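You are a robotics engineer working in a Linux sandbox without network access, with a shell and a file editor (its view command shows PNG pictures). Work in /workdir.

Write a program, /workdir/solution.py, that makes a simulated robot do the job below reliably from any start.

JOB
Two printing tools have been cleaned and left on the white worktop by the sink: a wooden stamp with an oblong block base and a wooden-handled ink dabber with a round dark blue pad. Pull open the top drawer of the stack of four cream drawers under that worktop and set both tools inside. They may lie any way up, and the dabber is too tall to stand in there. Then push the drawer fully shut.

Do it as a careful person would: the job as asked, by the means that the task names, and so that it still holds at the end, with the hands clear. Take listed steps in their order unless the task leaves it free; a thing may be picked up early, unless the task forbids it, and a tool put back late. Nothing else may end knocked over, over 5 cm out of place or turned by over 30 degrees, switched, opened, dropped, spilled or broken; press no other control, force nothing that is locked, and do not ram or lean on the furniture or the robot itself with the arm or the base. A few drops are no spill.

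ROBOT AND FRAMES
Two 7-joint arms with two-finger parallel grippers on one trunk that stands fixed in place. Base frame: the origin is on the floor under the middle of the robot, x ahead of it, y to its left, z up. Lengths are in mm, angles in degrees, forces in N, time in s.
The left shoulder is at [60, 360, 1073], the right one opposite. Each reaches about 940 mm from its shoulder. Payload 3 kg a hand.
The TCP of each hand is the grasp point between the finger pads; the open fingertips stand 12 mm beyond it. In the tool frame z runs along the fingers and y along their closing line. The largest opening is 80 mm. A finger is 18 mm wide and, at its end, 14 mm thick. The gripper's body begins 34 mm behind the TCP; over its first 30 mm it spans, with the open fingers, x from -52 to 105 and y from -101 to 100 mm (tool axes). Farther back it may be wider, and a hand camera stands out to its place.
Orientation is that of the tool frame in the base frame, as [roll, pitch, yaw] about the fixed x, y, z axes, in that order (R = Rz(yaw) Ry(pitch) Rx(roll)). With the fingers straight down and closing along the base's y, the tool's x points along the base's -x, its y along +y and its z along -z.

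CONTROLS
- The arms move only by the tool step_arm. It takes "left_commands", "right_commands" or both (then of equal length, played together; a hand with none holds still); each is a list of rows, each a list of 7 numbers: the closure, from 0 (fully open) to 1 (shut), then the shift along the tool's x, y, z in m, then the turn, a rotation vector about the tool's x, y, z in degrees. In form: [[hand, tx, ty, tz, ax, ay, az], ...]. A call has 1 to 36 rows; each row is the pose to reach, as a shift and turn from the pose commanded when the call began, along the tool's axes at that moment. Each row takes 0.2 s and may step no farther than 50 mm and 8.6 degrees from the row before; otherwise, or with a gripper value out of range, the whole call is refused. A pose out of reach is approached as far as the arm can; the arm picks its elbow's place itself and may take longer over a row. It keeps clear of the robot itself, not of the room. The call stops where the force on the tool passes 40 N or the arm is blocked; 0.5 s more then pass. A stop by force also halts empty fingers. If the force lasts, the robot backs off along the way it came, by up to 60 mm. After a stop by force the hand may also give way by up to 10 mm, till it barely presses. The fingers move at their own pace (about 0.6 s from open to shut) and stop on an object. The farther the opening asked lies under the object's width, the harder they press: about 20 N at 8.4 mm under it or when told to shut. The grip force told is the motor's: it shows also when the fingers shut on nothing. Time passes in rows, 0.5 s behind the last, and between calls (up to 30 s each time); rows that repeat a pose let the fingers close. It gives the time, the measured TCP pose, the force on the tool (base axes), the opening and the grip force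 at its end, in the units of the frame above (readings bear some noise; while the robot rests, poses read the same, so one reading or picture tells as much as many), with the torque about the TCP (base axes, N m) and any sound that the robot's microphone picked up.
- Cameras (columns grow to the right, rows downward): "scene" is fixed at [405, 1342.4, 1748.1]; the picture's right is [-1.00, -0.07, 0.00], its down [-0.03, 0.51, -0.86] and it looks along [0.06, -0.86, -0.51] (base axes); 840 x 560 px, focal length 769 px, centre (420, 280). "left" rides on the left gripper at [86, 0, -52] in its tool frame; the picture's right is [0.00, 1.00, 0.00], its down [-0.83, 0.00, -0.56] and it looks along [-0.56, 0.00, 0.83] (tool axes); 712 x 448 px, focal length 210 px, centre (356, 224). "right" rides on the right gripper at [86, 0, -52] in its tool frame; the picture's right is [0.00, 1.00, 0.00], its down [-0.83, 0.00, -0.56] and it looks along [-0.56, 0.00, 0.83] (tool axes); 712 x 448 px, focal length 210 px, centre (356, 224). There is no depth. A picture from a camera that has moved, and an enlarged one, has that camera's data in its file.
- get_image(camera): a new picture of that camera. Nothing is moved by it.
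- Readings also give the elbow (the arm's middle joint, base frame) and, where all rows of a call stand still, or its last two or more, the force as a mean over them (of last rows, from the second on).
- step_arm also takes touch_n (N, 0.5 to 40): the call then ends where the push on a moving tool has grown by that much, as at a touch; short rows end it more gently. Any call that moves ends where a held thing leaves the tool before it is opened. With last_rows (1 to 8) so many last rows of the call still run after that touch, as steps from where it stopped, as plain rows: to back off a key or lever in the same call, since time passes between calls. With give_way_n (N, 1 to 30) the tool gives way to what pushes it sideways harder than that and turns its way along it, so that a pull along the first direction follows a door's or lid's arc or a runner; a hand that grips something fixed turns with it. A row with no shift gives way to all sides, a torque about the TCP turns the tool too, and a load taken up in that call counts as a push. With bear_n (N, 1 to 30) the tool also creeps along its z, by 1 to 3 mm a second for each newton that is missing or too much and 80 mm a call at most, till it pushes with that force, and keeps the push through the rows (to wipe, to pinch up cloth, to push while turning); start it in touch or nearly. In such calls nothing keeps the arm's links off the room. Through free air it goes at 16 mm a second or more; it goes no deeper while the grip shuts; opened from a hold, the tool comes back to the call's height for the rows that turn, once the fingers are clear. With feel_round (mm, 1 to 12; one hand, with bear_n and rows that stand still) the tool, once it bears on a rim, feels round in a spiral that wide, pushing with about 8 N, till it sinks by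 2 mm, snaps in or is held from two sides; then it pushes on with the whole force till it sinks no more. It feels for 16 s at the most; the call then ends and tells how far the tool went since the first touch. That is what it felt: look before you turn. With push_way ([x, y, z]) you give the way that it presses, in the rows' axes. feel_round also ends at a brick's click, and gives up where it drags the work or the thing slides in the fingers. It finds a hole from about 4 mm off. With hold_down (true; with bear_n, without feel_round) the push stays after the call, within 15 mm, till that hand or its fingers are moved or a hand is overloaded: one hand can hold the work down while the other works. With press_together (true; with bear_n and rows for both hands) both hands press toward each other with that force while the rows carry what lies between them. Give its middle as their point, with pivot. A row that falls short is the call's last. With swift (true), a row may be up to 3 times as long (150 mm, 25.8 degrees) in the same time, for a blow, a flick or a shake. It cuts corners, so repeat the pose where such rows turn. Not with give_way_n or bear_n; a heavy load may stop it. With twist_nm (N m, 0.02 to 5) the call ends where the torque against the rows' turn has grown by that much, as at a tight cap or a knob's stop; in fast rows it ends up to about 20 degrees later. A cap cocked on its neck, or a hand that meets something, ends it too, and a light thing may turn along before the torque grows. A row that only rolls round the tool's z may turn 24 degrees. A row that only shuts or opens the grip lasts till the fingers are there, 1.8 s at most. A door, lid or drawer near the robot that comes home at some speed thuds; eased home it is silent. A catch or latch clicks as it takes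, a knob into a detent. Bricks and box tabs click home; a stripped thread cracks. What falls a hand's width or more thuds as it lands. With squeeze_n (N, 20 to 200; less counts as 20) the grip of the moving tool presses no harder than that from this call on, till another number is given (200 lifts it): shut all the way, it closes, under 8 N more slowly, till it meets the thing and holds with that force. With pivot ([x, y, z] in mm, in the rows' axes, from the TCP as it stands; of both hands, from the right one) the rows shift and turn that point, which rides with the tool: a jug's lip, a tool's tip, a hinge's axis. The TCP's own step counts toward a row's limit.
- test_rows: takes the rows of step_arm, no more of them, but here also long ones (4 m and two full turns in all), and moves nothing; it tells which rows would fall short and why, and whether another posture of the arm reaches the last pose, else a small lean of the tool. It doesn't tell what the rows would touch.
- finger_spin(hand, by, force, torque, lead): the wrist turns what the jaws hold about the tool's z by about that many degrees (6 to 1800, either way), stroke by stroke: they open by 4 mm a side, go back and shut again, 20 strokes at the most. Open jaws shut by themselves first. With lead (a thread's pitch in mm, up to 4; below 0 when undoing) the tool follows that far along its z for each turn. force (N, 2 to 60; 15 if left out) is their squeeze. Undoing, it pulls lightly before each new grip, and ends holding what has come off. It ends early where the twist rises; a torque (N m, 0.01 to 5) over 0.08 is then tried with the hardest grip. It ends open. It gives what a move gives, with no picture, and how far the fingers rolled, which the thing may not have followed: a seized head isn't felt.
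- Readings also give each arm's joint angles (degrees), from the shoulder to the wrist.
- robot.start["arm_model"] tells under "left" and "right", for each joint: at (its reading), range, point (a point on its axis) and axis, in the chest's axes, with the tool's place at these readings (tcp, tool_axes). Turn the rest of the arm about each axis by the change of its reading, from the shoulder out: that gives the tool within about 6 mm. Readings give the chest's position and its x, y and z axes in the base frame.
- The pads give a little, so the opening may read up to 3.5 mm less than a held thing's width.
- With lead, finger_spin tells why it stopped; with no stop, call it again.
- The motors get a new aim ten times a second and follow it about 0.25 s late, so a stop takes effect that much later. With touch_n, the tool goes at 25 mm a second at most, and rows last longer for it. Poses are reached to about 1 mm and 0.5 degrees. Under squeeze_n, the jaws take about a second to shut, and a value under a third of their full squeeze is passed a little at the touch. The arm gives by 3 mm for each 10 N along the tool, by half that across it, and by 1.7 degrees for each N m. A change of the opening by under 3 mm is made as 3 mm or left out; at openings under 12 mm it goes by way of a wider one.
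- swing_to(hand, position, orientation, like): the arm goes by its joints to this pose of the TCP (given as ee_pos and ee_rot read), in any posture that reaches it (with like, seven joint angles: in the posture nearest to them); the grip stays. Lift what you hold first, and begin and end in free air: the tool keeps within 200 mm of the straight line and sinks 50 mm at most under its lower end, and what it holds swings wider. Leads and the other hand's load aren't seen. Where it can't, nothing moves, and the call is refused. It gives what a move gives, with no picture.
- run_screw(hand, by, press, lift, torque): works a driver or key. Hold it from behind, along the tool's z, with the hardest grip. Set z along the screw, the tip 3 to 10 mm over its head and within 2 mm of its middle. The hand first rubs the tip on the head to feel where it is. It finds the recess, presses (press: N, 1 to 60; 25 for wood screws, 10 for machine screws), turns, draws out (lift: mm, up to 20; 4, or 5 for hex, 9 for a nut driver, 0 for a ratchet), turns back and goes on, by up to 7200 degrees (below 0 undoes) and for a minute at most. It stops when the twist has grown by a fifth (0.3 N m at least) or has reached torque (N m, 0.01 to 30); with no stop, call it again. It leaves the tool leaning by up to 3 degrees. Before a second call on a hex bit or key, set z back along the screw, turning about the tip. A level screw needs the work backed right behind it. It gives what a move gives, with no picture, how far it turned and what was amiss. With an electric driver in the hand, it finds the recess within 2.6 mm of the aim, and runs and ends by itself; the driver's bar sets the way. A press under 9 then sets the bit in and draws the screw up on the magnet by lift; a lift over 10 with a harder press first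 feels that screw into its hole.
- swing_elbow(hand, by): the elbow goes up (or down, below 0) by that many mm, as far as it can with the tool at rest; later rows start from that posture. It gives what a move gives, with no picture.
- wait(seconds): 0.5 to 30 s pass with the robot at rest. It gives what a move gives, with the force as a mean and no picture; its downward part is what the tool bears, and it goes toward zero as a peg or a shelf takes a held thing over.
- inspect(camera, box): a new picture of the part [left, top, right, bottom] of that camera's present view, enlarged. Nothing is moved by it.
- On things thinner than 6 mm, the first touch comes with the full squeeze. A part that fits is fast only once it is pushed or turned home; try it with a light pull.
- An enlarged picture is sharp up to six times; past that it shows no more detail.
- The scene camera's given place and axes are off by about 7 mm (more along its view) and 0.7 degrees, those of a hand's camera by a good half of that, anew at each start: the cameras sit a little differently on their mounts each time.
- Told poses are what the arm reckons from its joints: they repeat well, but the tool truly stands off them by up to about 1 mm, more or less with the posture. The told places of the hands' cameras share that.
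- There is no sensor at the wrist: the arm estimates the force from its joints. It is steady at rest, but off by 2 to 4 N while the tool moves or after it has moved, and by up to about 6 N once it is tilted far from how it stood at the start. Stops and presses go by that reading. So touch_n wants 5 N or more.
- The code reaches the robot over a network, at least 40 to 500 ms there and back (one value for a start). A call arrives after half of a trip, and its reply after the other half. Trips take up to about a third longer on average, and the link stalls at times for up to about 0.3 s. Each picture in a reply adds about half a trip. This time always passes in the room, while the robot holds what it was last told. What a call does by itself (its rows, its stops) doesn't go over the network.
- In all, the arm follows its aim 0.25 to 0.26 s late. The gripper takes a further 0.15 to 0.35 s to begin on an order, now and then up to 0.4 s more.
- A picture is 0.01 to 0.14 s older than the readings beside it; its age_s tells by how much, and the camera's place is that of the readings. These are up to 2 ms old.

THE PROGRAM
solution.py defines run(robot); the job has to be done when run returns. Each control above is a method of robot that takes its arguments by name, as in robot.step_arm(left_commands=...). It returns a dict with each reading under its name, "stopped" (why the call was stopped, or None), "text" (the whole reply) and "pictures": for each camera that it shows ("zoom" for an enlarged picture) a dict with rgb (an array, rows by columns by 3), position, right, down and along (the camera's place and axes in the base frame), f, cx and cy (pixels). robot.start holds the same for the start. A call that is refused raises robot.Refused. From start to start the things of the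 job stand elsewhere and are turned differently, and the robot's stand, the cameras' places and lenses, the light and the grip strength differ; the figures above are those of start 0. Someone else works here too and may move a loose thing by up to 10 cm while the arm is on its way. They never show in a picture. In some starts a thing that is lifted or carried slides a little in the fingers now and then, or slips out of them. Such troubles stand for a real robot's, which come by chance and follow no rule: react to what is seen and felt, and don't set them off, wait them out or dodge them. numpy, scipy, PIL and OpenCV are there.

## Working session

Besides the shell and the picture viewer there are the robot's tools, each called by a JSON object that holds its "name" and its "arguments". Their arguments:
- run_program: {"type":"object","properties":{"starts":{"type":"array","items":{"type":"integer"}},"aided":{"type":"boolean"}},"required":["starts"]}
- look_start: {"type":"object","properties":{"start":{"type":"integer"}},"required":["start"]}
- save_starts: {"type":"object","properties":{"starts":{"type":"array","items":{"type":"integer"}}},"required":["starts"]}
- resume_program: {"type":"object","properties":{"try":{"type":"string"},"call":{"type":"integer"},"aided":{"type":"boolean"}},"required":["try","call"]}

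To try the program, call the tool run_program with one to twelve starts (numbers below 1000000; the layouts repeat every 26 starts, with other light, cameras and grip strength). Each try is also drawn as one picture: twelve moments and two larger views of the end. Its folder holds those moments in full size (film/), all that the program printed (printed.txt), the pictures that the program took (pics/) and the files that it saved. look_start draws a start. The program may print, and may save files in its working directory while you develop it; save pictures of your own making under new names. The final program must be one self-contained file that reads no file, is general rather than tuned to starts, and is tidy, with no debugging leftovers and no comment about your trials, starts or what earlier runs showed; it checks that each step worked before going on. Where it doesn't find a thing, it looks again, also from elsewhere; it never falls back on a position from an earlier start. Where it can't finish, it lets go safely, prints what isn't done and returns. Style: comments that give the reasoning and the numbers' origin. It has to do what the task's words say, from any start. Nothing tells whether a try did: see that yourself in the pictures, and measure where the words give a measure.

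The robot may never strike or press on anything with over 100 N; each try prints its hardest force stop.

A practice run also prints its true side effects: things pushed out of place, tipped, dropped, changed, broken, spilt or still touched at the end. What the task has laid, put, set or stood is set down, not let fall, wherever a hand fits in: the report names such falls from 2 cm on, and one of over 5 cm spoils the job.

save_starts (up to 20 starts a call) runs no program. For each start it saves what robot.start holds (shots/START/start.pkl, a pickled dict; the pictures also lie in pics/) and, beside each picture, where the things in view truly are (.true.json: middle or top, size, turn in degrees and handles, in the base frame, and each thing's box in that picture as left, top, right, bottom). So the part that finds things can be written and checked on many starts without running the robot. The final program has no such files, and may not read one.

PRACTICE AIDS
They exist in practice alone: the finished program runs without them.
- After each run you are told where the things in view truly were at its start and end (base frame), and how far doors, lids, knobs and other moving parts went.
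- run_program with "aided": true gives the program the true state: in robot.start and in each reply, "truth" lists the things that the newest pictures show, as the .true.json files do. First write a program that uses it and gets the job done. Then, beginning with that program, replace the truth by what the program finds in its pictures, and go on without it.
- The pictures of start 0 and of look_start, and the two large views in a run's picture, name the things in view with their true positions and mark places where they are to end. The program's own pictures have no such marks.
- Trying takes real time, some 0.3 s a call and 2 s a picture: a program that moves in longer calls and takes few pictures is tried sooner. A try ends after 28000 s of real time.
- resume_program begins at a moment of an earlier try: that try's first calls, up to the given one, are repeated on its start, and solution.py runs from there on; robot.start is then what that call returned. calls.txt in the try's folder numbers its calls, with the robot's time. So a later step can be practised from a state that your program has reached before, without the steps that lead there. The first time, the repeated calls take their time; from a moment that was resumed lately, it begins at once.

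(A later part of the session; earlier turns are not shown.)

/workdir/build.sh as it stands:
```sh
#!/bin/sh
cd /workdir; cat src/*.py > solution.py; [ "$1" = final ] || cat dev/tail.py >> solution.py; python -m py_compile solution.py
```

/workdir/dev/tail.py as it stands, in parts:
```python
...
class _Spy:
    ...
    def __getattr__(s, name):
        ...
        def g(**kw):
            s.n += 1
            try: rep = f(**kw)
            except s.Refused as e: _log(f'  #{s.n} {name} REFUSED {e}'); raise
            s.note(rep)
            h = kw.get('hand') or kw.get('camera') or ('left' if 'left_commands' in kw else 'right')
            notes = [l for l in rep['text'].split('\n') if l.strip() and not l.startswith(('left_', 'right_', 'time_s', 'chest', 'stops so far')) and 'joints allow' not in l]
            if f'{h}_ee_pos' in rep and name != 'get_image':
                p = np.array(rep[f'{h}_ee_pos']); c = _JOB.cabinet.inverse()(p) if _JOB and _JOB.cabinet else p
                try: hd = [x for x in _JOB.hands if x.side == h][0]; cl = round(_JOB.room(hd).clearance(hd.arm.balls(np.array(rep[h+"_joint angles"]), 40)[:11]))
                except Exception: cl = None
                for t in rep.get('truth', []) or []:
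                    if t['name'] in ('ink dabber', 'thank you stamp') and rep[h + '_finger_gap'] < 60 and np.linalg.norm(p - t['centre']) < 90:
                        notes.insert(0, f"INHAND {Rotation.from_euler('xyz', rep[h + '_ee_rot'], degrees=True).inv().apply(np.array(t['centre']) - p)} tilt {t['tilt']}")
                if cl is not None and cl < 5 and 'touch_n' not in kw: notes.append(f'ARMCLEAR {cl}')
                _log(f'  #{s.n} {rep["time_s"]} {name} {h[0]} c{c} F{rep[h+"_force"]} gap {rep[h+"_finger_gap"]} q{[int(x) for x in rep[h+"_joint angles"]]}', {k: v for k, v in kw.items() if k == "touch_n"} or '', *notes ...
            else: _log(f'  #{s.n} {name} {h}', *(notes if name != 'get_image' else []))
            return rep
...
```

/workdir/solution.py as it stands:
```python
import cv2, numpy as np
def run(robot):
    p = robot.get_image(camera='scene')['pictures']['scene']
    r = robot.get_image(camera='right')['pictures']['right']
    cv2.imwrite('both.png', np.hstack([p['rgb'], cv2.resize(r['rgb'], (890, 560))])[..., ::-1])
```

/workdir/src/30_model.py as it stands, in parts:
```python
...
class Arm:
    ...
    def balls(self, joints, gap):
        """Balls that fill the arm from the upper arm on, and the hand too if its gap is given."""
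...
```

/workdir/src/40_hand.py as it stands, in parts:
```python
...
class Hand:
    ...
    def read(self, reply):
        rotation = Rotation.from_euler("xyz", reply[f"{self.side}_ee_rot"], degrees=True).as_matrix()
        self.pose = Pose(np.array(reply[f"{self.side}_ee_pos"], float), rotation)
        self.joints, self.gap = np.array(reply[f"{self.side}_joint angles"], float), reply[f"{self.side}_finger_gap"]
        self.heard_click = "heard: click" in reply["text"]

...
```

```bash
cd /workdir && python - <<'E'
s=open('dev/tail.py').read()
s=s.replace('hd.arm.balls(np.array(rep[h+"_joint angles"]), 40)[:11]','hd.arm.balls(np.array(rep[h+"_joint angles"]), None)').replace("if cl is not None and cl < 5 and 'touch_n' not in kw:","if cl is not None and cl < 15:")
open('dev/tail.py','w').write(s)
E
./build.sh; cat > dev/chk.sh <<'E'
#!/bin/sh
cd /workdir; for d in runs/$1*; do echo $d $(grep -o "ARMCLEAR -*[0-9]*" $d/log.txt | cut -d' ' -f2 | sort -n | head -3) $(grep -c -E "leant|blocked|passed its limit" $d/log.txt) "minmatch $(grep -o ' m 0\.[0-9]*' $d/log.txt | sort | head -1)"; done
E
chmod +x dev/chk.sh
```

```text
(no output)
```

{"name": "run_program", "arguments": {"starts": [26,1042,1045,1047,1049,1051,1052,1053,1057,1058,1061,1065], "aided": true}}

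```text
start 26: the program ran to its end; ended at 227 s after 79 calls; force stops 0; side effects: none; picture: runs/026_start26/film.png
truly, at the start (base frame, mm): top sink unit drawer middle [788.0, 123.0, 788.0], slid to 0.0 (shut 0.0, open 455.0); thank you stamp middle [745.0, 106.0, 945.0], turned 147.0 degrees; ink dabber middle [872.0, -42.0, 957.0], turned 164.0 degrees
truly, at the end (base frame, mm): top sink unit drawer middle [788.0, 123.0, 788.0], slid to 0.0 (shut 0.0, open 455.0); thank you stamp middle [773.0, 29.0, 802.0], turned 116.0 degrees; ink dabber middle [680.0, 184.0, 786.0], turned -68.0 degrees
truly, parts that move: top sink unit drawer slides from 0 (shut) to 455 (open) mm: 0 at the start, 0 to 296.1 on the way, 0 at the end; second sink unit drawer slides from 0 (shut) to 455 (open) mm: 0 at the start, 0 to 0 on the way, 0 at the end; third sink unit drawer slides from 0 (shut) to 455 (open) mm: 0 at the start, 0 to 0 on the way, 0 at the end
Done: both tools are in the drawer and it is shut.

start 1042: the program ran to its end; ended at 251 s after 86 calls; force stops 0; side effects: none; picture: runs/026_start1042/film.png
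truly, at the start (base frame, mm): top sink unit drawer middle [788.0, -77.0, 788.0], slid to 0.0 (shut 0.0, open 455.0); thank you stamp middle [684.0, -84.0, 945.0], turned 62.0 degrees; ink dabber middle [773.0, -297.0, 957.0], turned 156.0 degrees
truly, at the end (base frame, mm): top sink unit drawer middle [788.0, -77.0, 788.0], slid to 0.1 (shut 0.0, open 455.0); thank you stamp middle [786.0, -162.0, 802.0], turned 62.0 degrees; ink dabber middle [702.0, 6.0, 786.0], turned 73.0 degrees
truly, parts that move: top sink unit drawer slides from 0 (shut) to 455 (open) mm: 0 at the start, 0 to 295.8 on the way, 0.1 at the end; second sink unit drawer slides from 0 (shut) to 455 (open) mm: 0 at the start, 0 to 0 on the way, 0 at the end; third sink unit drawer slides from 0 (shut) to 455 (open) mm: 0 at the start, 0 to 0 on the way, 0 at the end
Looking again: the ink dabber is 80 mm from where it was seen.
Done: both tools are in the drawer and it is shut.

start 1045: the program ran to its end; ended at 231 s after 78 calls; force stops 0; side effects: none; picture: runs/026_start1045/film.png
truly, at the start (base frame, mm): top sink unit drawer middle [738.0, -77.0, 788.0], slid to 0.0 (shut 0.0, open 455.0); thank you stamp middle [529.0, 116.0, 945.0], turned 27.0 degrees; ink dabber middle [672.0, -129.0, 957.0], turned 97.0 degrees
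truly, at the end (base frame, mm): top sink unit drawer middle [738.0, -77.0, 788.0], slid to 0.0 (shut 0.0, open 455.0); thank you stamp middle [707.0, -162.0, 802.0], turned 27.0 degrees; ink dabber middle [653.0, 5.0, 786.0], turned 89.0 degrees
truly, parts that move: top sink unit drawer slides from 0 (shut) to 455 (open) mm: 0 at the start, 0 to 296.5 on the way, 0 at the end; second sink unit drawer slides from 0 (shut) to 455 (open) mm: 0 at the start, 0 to 0 on the way, 0 at the end; third sink unit drawer slides from 0 (shut) to 455 (open) mm: 0 at the start, 0 to 0 on the way, 0 at the end
Done: both tools are in the drawer and it is shut.

start 1047: the program ran to its end; ended at 214 s after 78 calls; force stops 0; side effects: none; picture: runs/026_start1047/film.png
truly, at the start (base frame, mm): top sink unit drawer middle [788.0, -27.0, 788.0], slid to 0.0 (shut 0.0, open 455.0); thank you stamp middle [809.0, -57.0, 945.0], turned 153.0 degrees; ink dabber middle [856.0, -144.0, 957.0], turned 118.0 degrees
truly, at the end (base frame, mm): top sink unit drawer middle [788.0, -27.0, 788.0], slid to -0.0 (shut 0.0, open 455.0); thank you stamp middle [786.0, -115.0, 802.0], turned 152.0 degrees; ink dabber middle [704.0, 56.0, 786.0], turned 85.0 degrees
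truly, parts that move: top sink unit drawer slides from 0 (shut) to 455 (open) mm: 0 at the start, 0 to 297.8 on the way, -0 at the end; second sink unit drawer slides from 0 (shut) to 455 (open) mm: 0 at the start, 0 to 0 on the way, 0 at the end; third sink unit drawer slides from 0 (shut) to 455 (open) mm: 0 at the start, 0 to 0 on the way, 0 at the end
Done: both tools are in the drawer and it is shut.

start 1049: the program ran to its end; ended at 280 s after 97 calls; force stops 0; side effects: none; picture: runs/026_start1049/film.png
truly, at the start (base frame, mm): top sink unit drawer middle [739.0, -127.0, 788.0], slid to 0.0 (shut 0.0, open 455.0); thank you stamp middle [708.0, 11.0, 945.0], turned -153.0 degrees; ink dabber middle [818.0, -290.0, 957.0], turned -48.0 degrees
truly, at the end (base frame, mm): top sink unit drawer middle [739.0, -127.0, 788.0], slid to -0.0 (shut 0.0, open 455.0); thank you stamp middle [736.0, -43.0, 802.0], turned -152.0 degrees; ink dabber middle [648.0, -214.0, 786.0], turned -98.0 degrees
truly, parts that move: top sink unit drawer slides from 0 (shut) to 455 (open) mm: 0 at the start, 0 to 295.7 on the way, -0 at the end; second sink unit drawer slides from 0 (shut) to 455 (open) mm: 0 at the start, 0 to 0 on the way, 0 at the end; third sink unit drawer slides from 0 (shut) to 455 (open) mm: 0 at the start, 0 to 0 on the way, 0 at the end
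Done: both tools are in the drawer and it is shut.

start 1051: the program ran to its end; ended at 235 s after 82 calls; force stops 0; side effects: none; picture: runs/026_start1051/film.png
truly, at the start (base frame, mm): top sink unit drawer middle [789.0, -177.0, 788.0], slid to 0.0 (shut 0.0, open 455.0); thank you stamp middle [883.0, 39.0, 945.0], turned 1.0 degrees; ink dabber middle [796.0, 11.0, 957.0], turned -126.0 degrees
truly, at the end (base frame, mm): top sink unit drawer middle [788.0, -177.0, 788.0], slid to 0.1 (shut 0.0, open 455.0); thank you stamp middle [687.0, -262.0, 802.0], turned -161.0 degrees
truly, parts that move: top sink unit drawer slides from 0 (shut) to 455 (open) mm: 0 at the start, 0 to 294.8 on the way, 0.1 at the end; second sink unit drawer slides from 0 (shut) to 455 (open) mm: 0 at the start, 0 to 0 on the way, 0 at the end; third sink unit drawer slides from 0 (shut) to 455 (open) mm: 0 at the start, 0 to 0 on the way, 0 at the end; tap lever turns from 0 (shut) to 40 (open) degrees: -0 at the start, -0 to -0 on the way, -0 at the end; tap spout turns from 0 (shut) to 60 (open) degrees: 0 at the start, 0 to 0 on the way, 0 at the end
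Done: both tools are in the drawer and it is shut.

start 1052: the program ran to its end; ended at 231 s after 78 calls; force stops 0; side effects: none; picture: runs/026_start1052/film.png
truly, at the start (base frame, mm): top sink unit drawer middle [788.0, -27.0, 788.0], slid to 0.0 (shut 0.0, open 455.0); thank you stamp middle [583.0, 102.0, 945.0], turned 81.0 degrees; ink dabber middle [673.0, -20.0, 957.0], turned -77.0 degrees
truly, at the end (base frame, mm): top sink unit drawer middle [788.0, -27.0, 788.0], slid to 0.0 (shut 0.0, open 455.0); thank you stamp middle [775.0, -110.0, 802.0], turned 81.0 degrees; ink dabber middle [743.0, 60.0, 786.0], turned -92.0 degrees
truly, parts that move: top sink unit drawer slides from 0 (shut) to 455 (open) mm: 0 at the start, 0 to 296.3 on the way, 0 at the end; second sink unit drawer slides from 0 (shut) to 455 (open) mm: 0 at the start, 0 to 0 on the way, 0 at the end; third sink unit drawer slides from 0 (shut) to 455 (open) mm: 0 at the start, 0 to 0 on the way, 0 at the end
Done: both tools are in the drawer and it is shut.

start 1053: the program ran to its end; ended at 231 s after 79 calls; force stops 0; side effects: none; picture: runs/026_start1053/film.png
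truly, at the start (base frame, mm): top sink unit drawer middle [739.0, -127.0, 788.0], slid to 0.0 (shut 0.0, open 455.0); thank you stamp middle [859.0, 104.0, 945.0], turned -70.0 degrees; ink dabber middle [749.0, -170.0, 957.0], turned 58.0 degrees; plastic cup middle [960.0, 86.0, 952.0], turned 90.0 degrees
truly, at the end (base frame, mm): top sink unit drawer middle [739.0, -127.0, 788.0], slid to -0.0 (shut 0.0, open 455.0); thank you stamp middle [739.0, -210.0, 802.0], turned -102.0 degrees; ink dabber middle [651.0, -210.0, 786.0], turned 94.0 degrees
truly, parts that move: top sink unit drawer slides from 0 (shut) to 455 (open) mm: 0 at the start, 0 to 295.4 on the way, -0 at the end; second sink unit drawer slides from 0 (shut) to 455 (open) mm: 0 at the start, 0 to 0 on the way, 0 at the end; third sink unit drawer slides from 0 (shut) to 455 (open) mm: 0 at the start, 0 to 0 on the way, 0 at the end; tap lever turns from 0 (shut) to 40 (open) degrees: -0 at the start, -0 to -0 on the way, -0 at the end; tap spout turns from 0 (shut) to 60 (open) degrees: 0 at the start, 0 to 0 on the way, 0 at the end
Done: both tools are in the drawer and it is shut.

start 1057: the program ran to its end; ended at 241 s after 78 calls; force stops 0; side effects: none; picture: runs/026_start1057/film.png
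truly, at the start (base frame, mm): top sink unit drawer middle [839.0, -127.0, 788.0], slid to 0.0 (shut 0.0, open 455.0); thank you stamp middle [724.0, 75.0, 945.0], turned -47.0 degrees; ink dabber middle [748.0, -212.0, 957.0], turned -38.0 degrees
truly, at the end (base frame, mm): top sink unit drawer middle [838.0, -127.0, 788.0], slid to 0.2 (shut 0.0, open 455.0); thank you stamp middle [841.0, -41.0, 802.0], turned -47.0 degrees; ink dabber middle [755.0, -198.0, 786.0], turned -96.0 degrees
truly, parts that move: top sink unit drawer slides from 0 (shut) to 455 (open) mm: 0 at the start, 0 to 293.5 on the way, 0.2 at the end; second sink unit drawer slides from 0 (shut) to 455 (open) mm: 0 at the start, 0 to 0 on the way, 0 at the end; third sink unit drawer slides from 0 (shut) to 455 (open) mm: 0 at the start, 0 to 0 on the way, 0 at the end
Done: both tools are in the drawer and it is shut.

start 1058: the program ran to its end; ended at 269 s after 89 calls; force stops 0; side effects: none; picture: runs/026_start1058/film.png
truly, at the start (base frame, mm): top sink unit drawer middle [538.0, -506.0, 788.0], slid to 0.0 (shut 0.0, open 455.0); thank you stamp middle [599.0, -391.0, 945.0], turned -55.0 degrees; ink dabber middle [445.0, -610.0, 957.0], turned -104.0 degrees; washing-up liquid middle [615.0, -799.0, 1022.0], turned -135.0 degrees
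truly, at the end (base frame, mm): top sink unit drawer middle [538.0, -506.0, 788.0], slid to 0.2 (shut 0.0, open 455.0); thank you stamp middle [591.0, -340.0, 783.0], turned 35.0 degrees; ink dabber middle [479.0, -371.0, 786.0], turned -26.0 degrees
truly, parts that move: top sink unit drawer slides from 0 (shut) to 455 (open) mm: 0 at the start, 0 to 95.6 on the way, 0.2 at the end; second sink unit drawer slides from 0 (shut) to 455 (open) mm: 0 at the start, 0 to 0 on the way, 0 at the end; third sink unit drawer slides from 0 (shut) to 455 (open) mm: 0 at the start, 0 to 0 on the way, 0 at the end
Done: both tools are in the drawer and it is shut.

start 1061: the program ran to its end; ended at 236 s after 78 calls; force stops 0; side effects: none; picture: runs/026_start1061/film.png
truly, at the start (base frame, mm): top sink unit drawer middle [838.0, -27.0, 788.0], slid to 0.0 (shut 0.0, open 455.0); thank you stamp middle [796.0, 33.0, 945.0], turned 86.0 degrees; ink dabber middle [705.0, -31.0, 957.0], turned -58.0 degrees
truly, at the end (base frame, mm): top sink unit drawer middle [838.0, -27.0, 788.0], slid to 0.1 (shut 0.0, open 455.0); thank you stamp middle [835.0, -109.0, 802.0], turned 86.0 degrees; ink dabber middle [753.0, 64.0, 786.0], turned -95.0 degrees
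truly, parts that move: top sink unit drawer slides from 0 (shut) to 455 (open) mm: 0 at the start, 0 to 295.8 on the way, 0.1 at the end; second sink unit drawer slides from 0 (shut) to 455 (open) mm: 0 at the start, 0 to 0 on the way, 0 at the end; third sink unit drawer slides from 0 (shut) to 455 (open) mm: 0 at the start, 0 to 0 on the way, 0 at the end
Done: both tools are in the drawer and it is shut.

start 1065: the program ran to its end; ended at 243 s after 79 calls; force stops 0; side effects: none; picture: runs/026_start1065/film.png
truly, at the start (base frame, mm): top sink unit drawer middle [753.0, 362.0, 788.0], slid to 0.0 (shut 0.0, open 455.0); thank you stamp middle [548.0, 289.0, 945.0], turned -64.0 degrees; ink dabber middle [804.0, 95.0, 957.0], turned -144.0 degrees
truly, at the end (base frame, mm): top sink unit drawer middle [753.0, 362.0, 788.0], slid to -0.0 (shut 0.0, open 455.0); thank you stamp middle [802.0, 287.0, 802.0], turned -94.0 degrees; ink dabber middle [620.0, 347.0, 786.0], turned 91.0 degrees
truly, parts that move: top sink unit drawer slides from 0 (shut) to 455 (open) mm: 0 at the start, 0 to 302.8 on the way, -0 at the end; second sink unit drawer slides from 0 (shut) to 455 (open) mm: 0 at the start, 0 to 0 on the way, 0 at the end; third sink unit drawer slides from 0 (shut) to 455 (open) mm: 0 at the start, 0 to 0 on the way, 0 at the end
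Done: both tools are in the drawer and it is shut.
```

```bash
cd /workdir && ls && cat dev/chk.sh && dev/chk.sh 026; wc -l src/*.py
```

```text
__pycache__
build.sh
dev
pics
runs
shots
solution.py
src
start0
summ.py
#!/bin/sh
cd /workdir; for d in runs/$1*; do echo $d $(grep -o "ARMCLEAR -*[0-9]*" $d/log.txt | cut -d' ' -f2 | sort -n | head -3) $(grep -c -E "leant|blocked|passed its limit" $d/log.txt) "minmatch $(grep -o ' m 0\.[0-9]*' $d/log.txt | sort | head -1)"; done
runs/026_start1042 -23 -5 0 minmatch  m 0.76
runs/026_start1045 -16 -5 0 minmatch  m 0.73
runs/026_start1047 -19 -3 12 0 minmatch  m 0.71
runs/026_start1049 -27 -8 0 minmatch  m 0.81
runs/026_start1051 -34 -15 0 minmatch  m 0.70
runs/026_start1052 -2 5 0 minmatch  m 0.80
runs/026_start1053 -27 -8 0 minmatch  m 0.75
runs/026_start1057 -40 -27 -8 0 minmatch  m 0.72
runs/026_start1058 0 minmatch  m 0.79
runs/026_start1061 -4 3 0 minmatch  m 0.80
runs/026_start1065 5 13 0 minmatch  m 0.80
runs/026_start26 -28 -9 0 minmatch  m 0.81
  119 src/10_base.py
  276 src/20_vision.py
  173 src/30_model.py
  111 src/40_hand.py
  635 src/50_job.py
 1314 total
```

```bash
cd /workdir && cat src/10_base.py src/20_vision.py
```

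```text
"""Put the stamp and the ink dabber into the top drawer by the sink, and shut it.

The hand cameras find the cabinet by the outline of its worktop and the tools by their
silhouettes. Every motion is picked from a list of candidates by trying it on a model of the
arms and the room first. One hand works at a time while the other is parked.
Lengths are in mm, angles in degrees, forces in N.
"""
import copy
import itertools
from collections import namedtuple

import cv2
import numpy as np
from scipy.ndimage import map_coordinates
from scipy.spatial.distance import cdist
from scipy.spatial.transform import Rotation

X, Y, Z = np.eye(3)
SIDES = ("left", "right")

# The furniture, measured in pictures, in the cabinet's frame: its origin is on the floor under
# the middle of the shut top drawer's bar, x runs into the cabinet, y to the left, z up.
TOP_Z, TOP_UNDER_Z = 910, 880           # the worktop's faces
TOP_FRONT, TOP_BACK, TOP_END = -3, 596, -262
BASIN_X, BASIN_Y = (129, 480), (358, 830)
BAR_Z, BAR_THICK = 805, 12              # its posts stand at y = +-80
PANEL_X, PANEL_Y, PANEL_Z = (37, 55), 240, (732, 877)       # the drawer's front
BOX_FRONT, BOX_Y, BOX_WALL = 67, 200, 12                    # the inside of the drawer's box
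FLOOR_Z, RIM_Z = 768, 845


class Trouble(Exception):
    """A step did not work out; the text says which and how."""


# --------------------------------------------------------------------------------- geometry

def unit(vector):
    return np.asarray(vector, float) / np.linalg.norm(vector)


def turn(axis, degrees):
    return Rotation.from_rotvec(np.asarray(axis, float) * degrees, degrees=True).as_matrix()


class Pose(namedtuple("Pose", "p R")):
    """A place and a rotation matrix. Poses chain with @ and map points by a call."""

    def __matmul__(self, other):
        return Pose(self(other.p), self.R @ other.R)

    def __call__(self, points):
        return np.asarray(points, float) @ self.R.T + self.p

    def inverse(self):
        return Pose(-self.R.T @ self.p, self.R.T)

    def shifted(self, by):
        return Pose(self.p + by, self.R)

    def backed(self, by):
        """The hand drawn back along its fingers."""
        return self.shifted(-by * self.R[:, 2])


def flat_pose(x, y, yaw):
    return Pose(np.array([x, y, 0.0]), turn(Z, yaw))


def bearing(vector):
    return np.degrees(np.arctan2(vector[1], vector[0]))


def wrapped(degrees):
    return (degrees + 180) % 360 - 180


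def pointing(heading, tilt):
    """Fingers down, then tilted toward the heading; the hand's camera is on the near side."""
    return turn(Z, heading) @ turn(Y, 180 - tilt)


def angle(a, b):
    """The turn from one pose to another."""
    return np.degrees(Rotation.from_matrix(a.R.T @ b.R).magnitude())


def between(start, way, step, degrees):
    """Poses along straight lines through the way, at most a step and so many degrees apart."""
    poses = []
    for end in way:
        spin = Rotation.from_matrix(start.R.T @ end.R).as_rotvec(degrees=True)
        count = max(1, int(np.ceil(max(np.linalg.norm(end.p - start.p) / step, np.linalg.norm(spin) / degrees))))
        poses += [Pose(start.p + (end.p - start.p) * k / count, start.R @ turn(spin, k / count))
                  for k in range(1, count + 1)]
        start = end
    return poses


def grid(*axes):
    return np.stack(np.meshgrid(*axes, indexing="ij"), -1).reshape(-1, len(axes)).astype(float)


def climb(score, start, steps, halvings):
    """Pattern search for the highest score. Returns the place and its score."""
    best, steps = np.array(start, float), np.array(steps, float)
    top = score(best)
    moves = [m for m in np.vstack([np.diag(steps), -np.diag(steps)]) if m.any()]
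    for scale in 0.5 ** np.arange(halvings + 1):
        gained = True
        while gained:
            gained = False
            for move in moves:
                value = score(best + move * scale)
                if value > top:
                    best, top, gained = best + move * scale, value, True
    return best, top


# ----------------------------------------------------------------------------------- seeing

# A hand camera's nominal place, and the tip edge and outer edge of each black pad on the side
# that faces it, with the fingers open (tool frame; means over many pictures).
CAMERA_MOUNT = np.array([86.5, 0.0, -51.7])
PAD_EDGES = [((9, 39 * s, 9.5), (9, 49.5 * s, 9.5), (0, 0, 1)) for s in (-1, 1)] + \
            [((9, 49.5 * s, 9.5), (9, 49.5 * s, -5.5), (0, s, 0)) for s in (-1, 1)]


def edge_samples(edges, pitch):
    """Points along edges (from, to, normal toward the bright side), and their normals."""
    points, normals = [], []
    for a, b, normal in edges:
        a, b = np.array(a, float), np.array(b, float)
        count = int(np.linalg.norm(b - a) / pitch)
        points += [a + (b - a) * (k + 0.5) / count for k in range(count)]
        normals += [normal] * count
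    return np.array(points), np.array(normals, float)


def ramp(value, low, high):
    return np.clip((value - low) / (high - low), 0, 1)


class View:
    """A picture with its camera. Pixels are array indices; `seen` is 0 where the hand hides the room."""

    def __init__(self, picture, position=None):
        self.rgb = np.asarray(picture["rgb"], np.float32)
        axes = np.column_stack([picture["right"], picture["down"], picture["along"]])
        self.camera = Pose(np.array(picture["position"] if position is None else position, float), axes)
        self.f, self.centre = picture["f"], np.array([picture["cx"], picture["cy"]]) - 0.5
        self.seen = np.ones(self.rgb.shape[:2], np.float32)
        # Logarithms turn light and colour cast into offsets. In blue, white stands out best
        # from the cream fronts and the brown floor.
        self.log = np.log(cv2.GaussianBlur(self.rgb, (0, 0), 0.7) + 10)
        self.blue = np.ascontiguousarray(self.log[..., 2])
        # Worktop and walls are the coolest quarter of any picture; cream is 0.16 warmer.
        warm = self.log[..., 0] - self.blue
        self.white = 1 - ramp(warm - np.percentile(warm, 25), 0.06, 0.13)

    def project(self, points):
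        local = (points - self.camera.p) @ self.camera.R
        return self.centre + self.f * local[..., :2] / np.maximum(local[..., 2:], 1e-3)

    def on_level(self, pixels, z):
        """Where the pixels' rays meet a level plane (far away where they don't)."""
        flat = (pixels - self.centre) / self.f
        rays = np.concatenate([flat, np.ones_like(flat[..., :1])], -1) @ self.camera.R.T
        return self.camera.p + rays * (z - self.camera.p[2]) / np.minimum(rays[..., 2:], -1e-3)

    def sample(self, image, points):
        pixels = self.project(points)
        return map_coordinates(image, [pixels[..., 1], pixels[..., 0]], order=1)

    def contrast(self, points, across):
        """How much brighter it is at points + across than at points - across: -1 to 1, 0 if unseen."""
        ends = np.stack([points + across, points - across])
        bright, dark = self.sample(self.blue, ends)
        return np.tanh(2 * (bright - dark)) * (self.sample(self.seen, ends).min(0) > 0.99)

    def hide(self, points):
        """Blank out the hull of those points, if they all lie before the camera."""
        if ((points - self.camera.p) @ self.camera.R[:, 2]).min() > 20:
            cv2.fillConvexPoly(self.seen, cv2.convexHull(self.project(points).astype(np.int32)), 0)

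    def hide_hand(self, tool, gap):
        """Blank out the gripper's body and fingers, each with some mm to spare."""
        parts = [grid((-25, 25), (-105, 105), (-55, -31))]
        for s in (-1, 1):
            pad = grid((-11, 11), s * (gap / 2 + np.array([-3, 17])), (-8, 13))
            root = grid((-13, 13), s * (gap / 2 + np.array([6, 32])), (-34,))
            parts += [pad, np.vstack([root, grid((-11, 11), s * (gap / 2 + np.array([4, 18])), (-6,))])]
        for part in parts:
            self.hide(tool(part))


def find_mount(picture, tool):
    """Where the hand's camera really sits (tool frame), by the open pads in its picture; None if unclear.

    The mount is off by about 3 mm each way, a third of a pad's width. Matching the pads takes
    that error out right where it matters, at the fingertips."""
    view = View(picture, tool(CAMERA_MOUNT))
    points, normals = edge_samples(PAD_EDGES, 1.5)
    offset = np.zeros(3)
    for step, count, reach in ((1.5, 8, 1.3), (0.5, 4, 0.8), (0.15, 4, 0.6)):
        tries = offset + step * grid(*[np.arange(-count, count + 1)] * 3)
        scores = view.contrast(tool(points - tries[:, None]), reach * normals @ tool.R.T).mean(1)
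        offset = tries[scores.argmax()]
    return CAMERA_MOUNT + offset if scores.max() > 0.5 else None


def outline_scores(views, edges, places, yaw, reach):
    """Summed contrast along level edges of the cabinet, for each place (x, y) of its origin."""
    points, normals = edge_samples(edges, 20)
    outer = (points[:, 0] == TOP_FRONT) | (points[:, 1] == TOP_END)
    rotation = turn(Z, yaw)
    points, normals = points @ rotation.T + np.insert(places, 2, 0, axis=-1)[..., None, :], normals @ rotation.T
    total = 0
    for view in views:
        # Seen from outside, the slab's shaded side shows too, so both of its edges count.
        facing = outer & (((points - view.camera.p) * normals).sum(-1) > 0)
        lower = points - facing[..., None] * (TOP_Z - TOP_UNDER_Z) * Z
        step = (view.contrast(points, reach * normals) + view.contrast(lower, reach * normals)) / 2
        # The cabinet's foot is a long edge as well, but it has no white beside it.
        total = total + (step * view.sample(view.white, points + 2 * reach * normals)).sum(-1)
    return total


FRONT_EDGE = [((TOP_FRONT, TOP_END, TOP_Z), (TOP_FRONT, BASIN_Y[1], TOP_Z), X)]
END_EDGE = [((TOP_FRONT, TOP_END, TOP_Z), (TOP_BACK, TOP_END, TOP_Z), Y)]
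BASIN_EDGES = [((BASIN_X[0], BASIN_Y[0] + 40, TOP_Z), (BASIN_X[0], BASIN_Y[1] - 40, TOP_Z), -X)] + \
              [((BASIN_X[0] + 40, y, TOP_Z), (BASIN_X[1] - 40, y, TOP_Z), n) for y, n in zip(BASIN_Y, (-Y, Y))]
OUTLINE = FRONT_EDGE + END_EDGE + BASIN_EDGES


def find_cabinet(views):
    """The cabinet's frame from the worktop's front edge, its end and the basin; None if unclear."""
    # Long edges ahead of the robot are candidates for the front; the rest of the outline
    # settles which one it is and where along it the drawers are.
    endless = [((TOP_FRONT, -900, TOP_Z), (TOP_FRONT, 900, TOP_Z), X)]
    distances, yaws = np.arange(200, 900, 6.0), np.arange(-90, 90, 1.0)
    lines = np.array([outline_scores(views, endless, np.outer(distances, turn(Z, yaw)[:2, 0]), yaw, 6) for yaw in yaws])
    found = []
    for _ in range(6):
        i, j = np.unravel_index(lines.argmax(), lines.shape)
        lines[max(i - 4, 0):i + 5, max(j - 3, 0):j + 4] = -np.inf
        places = flat_pose(0, 0, yaws[i])(grid([distances[j]], np.arange(-800, 800, 5), [0]))[:, :2]
        best = [*places[outline_scores(views, OUTLINE, places, yaws[i], 8).argmax()], yaws[i]]
        for reach in (6, 3):
            best, score = climb(lambda c: outline_scores(views, OUTLINE, c[:2], c[2], reach), best, (3, 3, 0.4), 3)
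        found.append((score, tuple(best)))
    best = np.array(max(found)[1])
    front, rest = (outline_scores(views, e, best[:2], best[2], 6) for e in (FRONT_EDGE, END_EDGE + BASIN_EDGES))
    # A clear edge scores nearly 1 for each 20 mm, so this asks for some 30 cm of each kind.
    return flat_pose(*best) if min(front, rest) > 15 else None


def lathe(*profile):
    """Points round a turned part, from its (height, radius) pairs."""
    angles = np.radians(np.arange(0, 360, 22.5))
    return np.array([(r * np.cos(a), r * np.sin(a), z) for z, r in profile for a in angles])


RUBBER, WOOD, BLUE = range(3)

# The tools, measured in close-ups, standing on z = 0. parts: convex pieces with their colours.
# rests: the turns from upright in which one can lie still. balls: (x, y, z, radius) that fill it.
# holds: height on the handle, tilt of the hand and mm short of the handle's middle, for taking it
# as it stands, the best first. More tilt reaches farther but brings the camera down to the
# surface, so it needs a higher hold; the last is by the fingertips, at the arm's full stretch.
# The dabber is taken at a slant so that a turn of the wrist lays it down.
Shape = namedtuple("Shape", "name parts rests balls holds")
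DABBER = Shape("ink dabber",
               [(lathe((0, 17.8), (10.8, 22.2), (23.2, 9.2)), BLUE), (lathe((23.2, 8.2), (70, 8.2)), WOOD),
                (lathe((70, 8.2), (85.2, 12), (95, 3)), WOOD)],
               [np.eye(3), turn(Y, 98)],
               np.array([(x, y, 10, 10) for x, y in ((14, 0), (-14, 0), (0, 14), (0, -14))]
                        + [(0, 0, z, 10) for z in (30, 45, 60)] + [(0, 0, 83, 13)], float),
               [(60, 45, 0), (80, 48, 0), (80, 60, 0), (80, 30, 0), (87, 62, 8)])
STAMP = Shape("stamp",
              [(grid((-28, 28), (-12, 12), (0, 3.8)), RUBBER), (grid((-31, 31), (-14.5, 14.5), (3.8, 20)), WOOD),
               (lathe((20, 7), (46, 6)), WOOD), (lathe((46, 6), (59.2, 11.5), (70, 3.8)), WOOD)],
              [np.eye(3), turn(X, 93), turn(Y, 90), turn(Y, 116.6)],
              np.array([(x, y, 10, 10) for x in (-23, 0, 23) for y in (-7, 7)]
                       + [(0, 0, 35, 9), (0, 0, 58, 12.5)], float),
              [(49, 15, 0), (49, 30, 0), (49, 0, 0), (57, 45, 0), (61, 53, 0), (64, 56, 8)])
TOOLS = (STAMP, DABBER)


def corners(shape):
    return np.vstack([points for points, _ in shape.parts])


def resting(shape, rotation, x, y, level):
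    """The pose of a tool so turned, on a level, with the middle of its axis over (x, y)."""
    points = corners(shape)
    middle = rotation[:, 2] * points[:, 2].max() / 2
    return Pose(np.array([x - middle[0], y - middle[1], level - (points @ rotation[2]).min()]), rotation)


def colour_maps(view, white_points):
    """How wooden and how dark blue each pixel is (0 to 1), against the white at those points."""
    seen = white_points[view.sample(view.seen, white_points) > 0.99]
    white = [np.median(view.sample(view.log[..., c], seen) if len(seen) > 20 else view.log[..., c]) for c in range(3)]
    red, green, blue = np.moveaxis(view.log - np.float32(white), -1, 0)
    warm = red - blue
    # In these logarithms the wood has red 0.9 over blue, with green about half way between;
    # the red bottle's green is as low as its blue. The pad is dark with blue 0.4 over red, or
    # less where it is close to black.
    wood = ramp(warm, 0.3, 0.6) * ramp((green - blue) / np.maximum(warm, 0.1), 0.15, 0.3)
    return wood * view.seen, ramp(-warm - green / 10, 0.15, 0.3) * ramp(-green, 0.5, 0.9) * view.seen


class Patch:
    """The colour maps of a view round one place, at about a pixel per mm, to lay silhouettes on."""
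    SIZE = 260

    def __init__(self, view, maps, place):
        self.view, self.middle = view, view.project(place)
        self.zoom = np.linalg.norm(place - view.camera.p) / view.f * (unit(place - view.camera.p) @ view.camera.R[:, 2]) ** 1.5
        warp = np.column_stack([np.eye(2) * self.zoom, self.SIZE / 2 - self.middle * self.zoom])
        self.seen, self.wood, self.blue = (cv2.warpAffine(m, warp, (self.SIZE, self.SIZE)) for m in (view.seen, *maps))
        self.gain = {WOOD: 2 * self.wood - self.seen, BLUE: 2 * self.blue - self.seen}

    def draw(self, shape, pose):
        labels = np.zeros((self.SIZE, self.SIZE), np.uint8)
        parts = [(pose(points), colour) for points, colour in shape.parts]
        for points, colour in sorted(parts, key=lambda part: -np.linalg.norm(part[0].mean(0) - self.view.camera.p)):
            pixels = np.clip((self.view.project(points) - self.middle) * self.zoom + self.SIZE / 2, -1e4, 1e4)
            cv2.fillConvexPoly(labels, cv2.convexHull((pixels * 16).astype(np.int32)), colour, shift=4)
        return labels

    def score(self, shape, pose):
        labels = self.draw(shape, pose)
        return sum(float(gain[labels == colour].sum()) for colour, gain in self.gain.items())

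    def overlap(self, shape, pose):
        """Pixels that agree, and pixels that either the silhouette or the colours close round it claim."""
        labels = self.draw(shape, pose)
        rim = (cv2.dilate(labels, np.ones((17, 17))) > 0) & (labels == 0)
        agree = self.wood[labels == WOOD].sum() + self.blue[labels == BLUE].sum()
        return np.array([agree, self.seen[labels > 0].sum() + (self.wood + self.blue)[rim].sum()])


# A level on which a tool may be: its height, and its x and y ranges in the cabinet's frame.
Surface = namedtuple("Surface", "z x y")
WORKTOP = Surface(TOP_Z, (TOP_FRONT, TOP_BACK), (TOP_END, BASIN_Y[0]))
Sighting = namedtuple("Sighting", "shape pose upright level match")


def covers(surface, points, spare=0):
    return ((points[..., 0] > surface.x[0] - spare) & (points[..., 0] < surface.x[1] + spare)
            & (points[..., 1] > surface.y[0] - spare) & (points[..., 1] < surface.y[1] + spare))


def find_tool(shape, views, cabinet, surface, before=None):
    """The best fit of a tool's silhouette, in any way that it can rest, to the colours seen on a surface."""
    whites = cabinet(grid(np.linspace(*surface.x, 16), np.linspace(*surface.y, 16), [surface.z]))
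    maps = [colour_maps(view, whites) for view in views]
    blobs = [[before.pose(corners(shape)[:, 2].max() / 2 * Z)]] if before else []
    for view, (wood, blue) in zip(views, maps):
        mask = cv2.morphologyEx((wood + blue > 0.5).astype(np.uint8), cv2.MORPH_CLOSE, np.ones((5, 5)))
        count, labels, stats, middles = cv2.connectedComponentsWithStats(mask)
        for k in range(1, count):
            # The blob's middle may be on a tool's foot, half way up or on its knob.
            places = [view.on_level(middles[k], surface.z + height) for height in (30, 10, 55)]
            area = stats[k, cv2.CC_STAT_AREA] * ((places[0] - view.camera.p) @ view.camera.R[:, 2] / view.f) ** 2
            # A tool shows 1000 to 3000 square mm; parts of it may be hidden, or both may overlap.
            if (300 < area < 20000 and covers(surface, cabinet.inverse()(places[0]), 60)
                    and wood[labels == k].mean() > 0.2 and all(np.linalg.norm(places[0] - b[0]) > 25 for b in blobs)):
                blobs.append(places)
    best = None
    for places in blobs:
        patches = [Patch(view, m, places[0]) for view, m in zip(views, maps) if (places[0] - view.camera.p) @ view.camera.R[:, 2] > 50]
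        for rest in shape.rests if patches else ():
            upright = rest[2, 2] > 0.99

            def posed(c):
                return resting(shape, turn(Z, c[2]) @ rest, c[0], c[1], surface.z)

            def score(c):
                return sum(patch.score(shape, posed(c)) for patch in patches)

            yaws = range(0, 360, 30) if not upright else range(0, 180, 45) if shape is STAMP else [0]
            spin = 15 * (len(yaws) > 1)
            rough = [climb(score, (*place[:2], yaw), (16, 16, 0), 1) for yaw in yaws for place in places[:3 if upright else 1]]
            fits = [climb(score, c, (6, 6, spin), 4) for c, _ in sorted(rough, key=lambda r: -r[1])[:2]]
            pose = posed(max(fits, key=lambda fit: fit[1])[0])
            agree, claimed = sum(patch.overlap(shape, pose) for patch in patches)
            # The added area keeps a tool that is mostly hidden from matching on a few pixels.
            match = agree / (claimed + 100)
            if covers(surface, cabinet.inverse()(pose(30 * Z)), 10) and (best is None or match > best.match):
                best = Sighting(shape, pose, upright, surface.z, match)
    return best if best and best.match > 0.5 else None
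```

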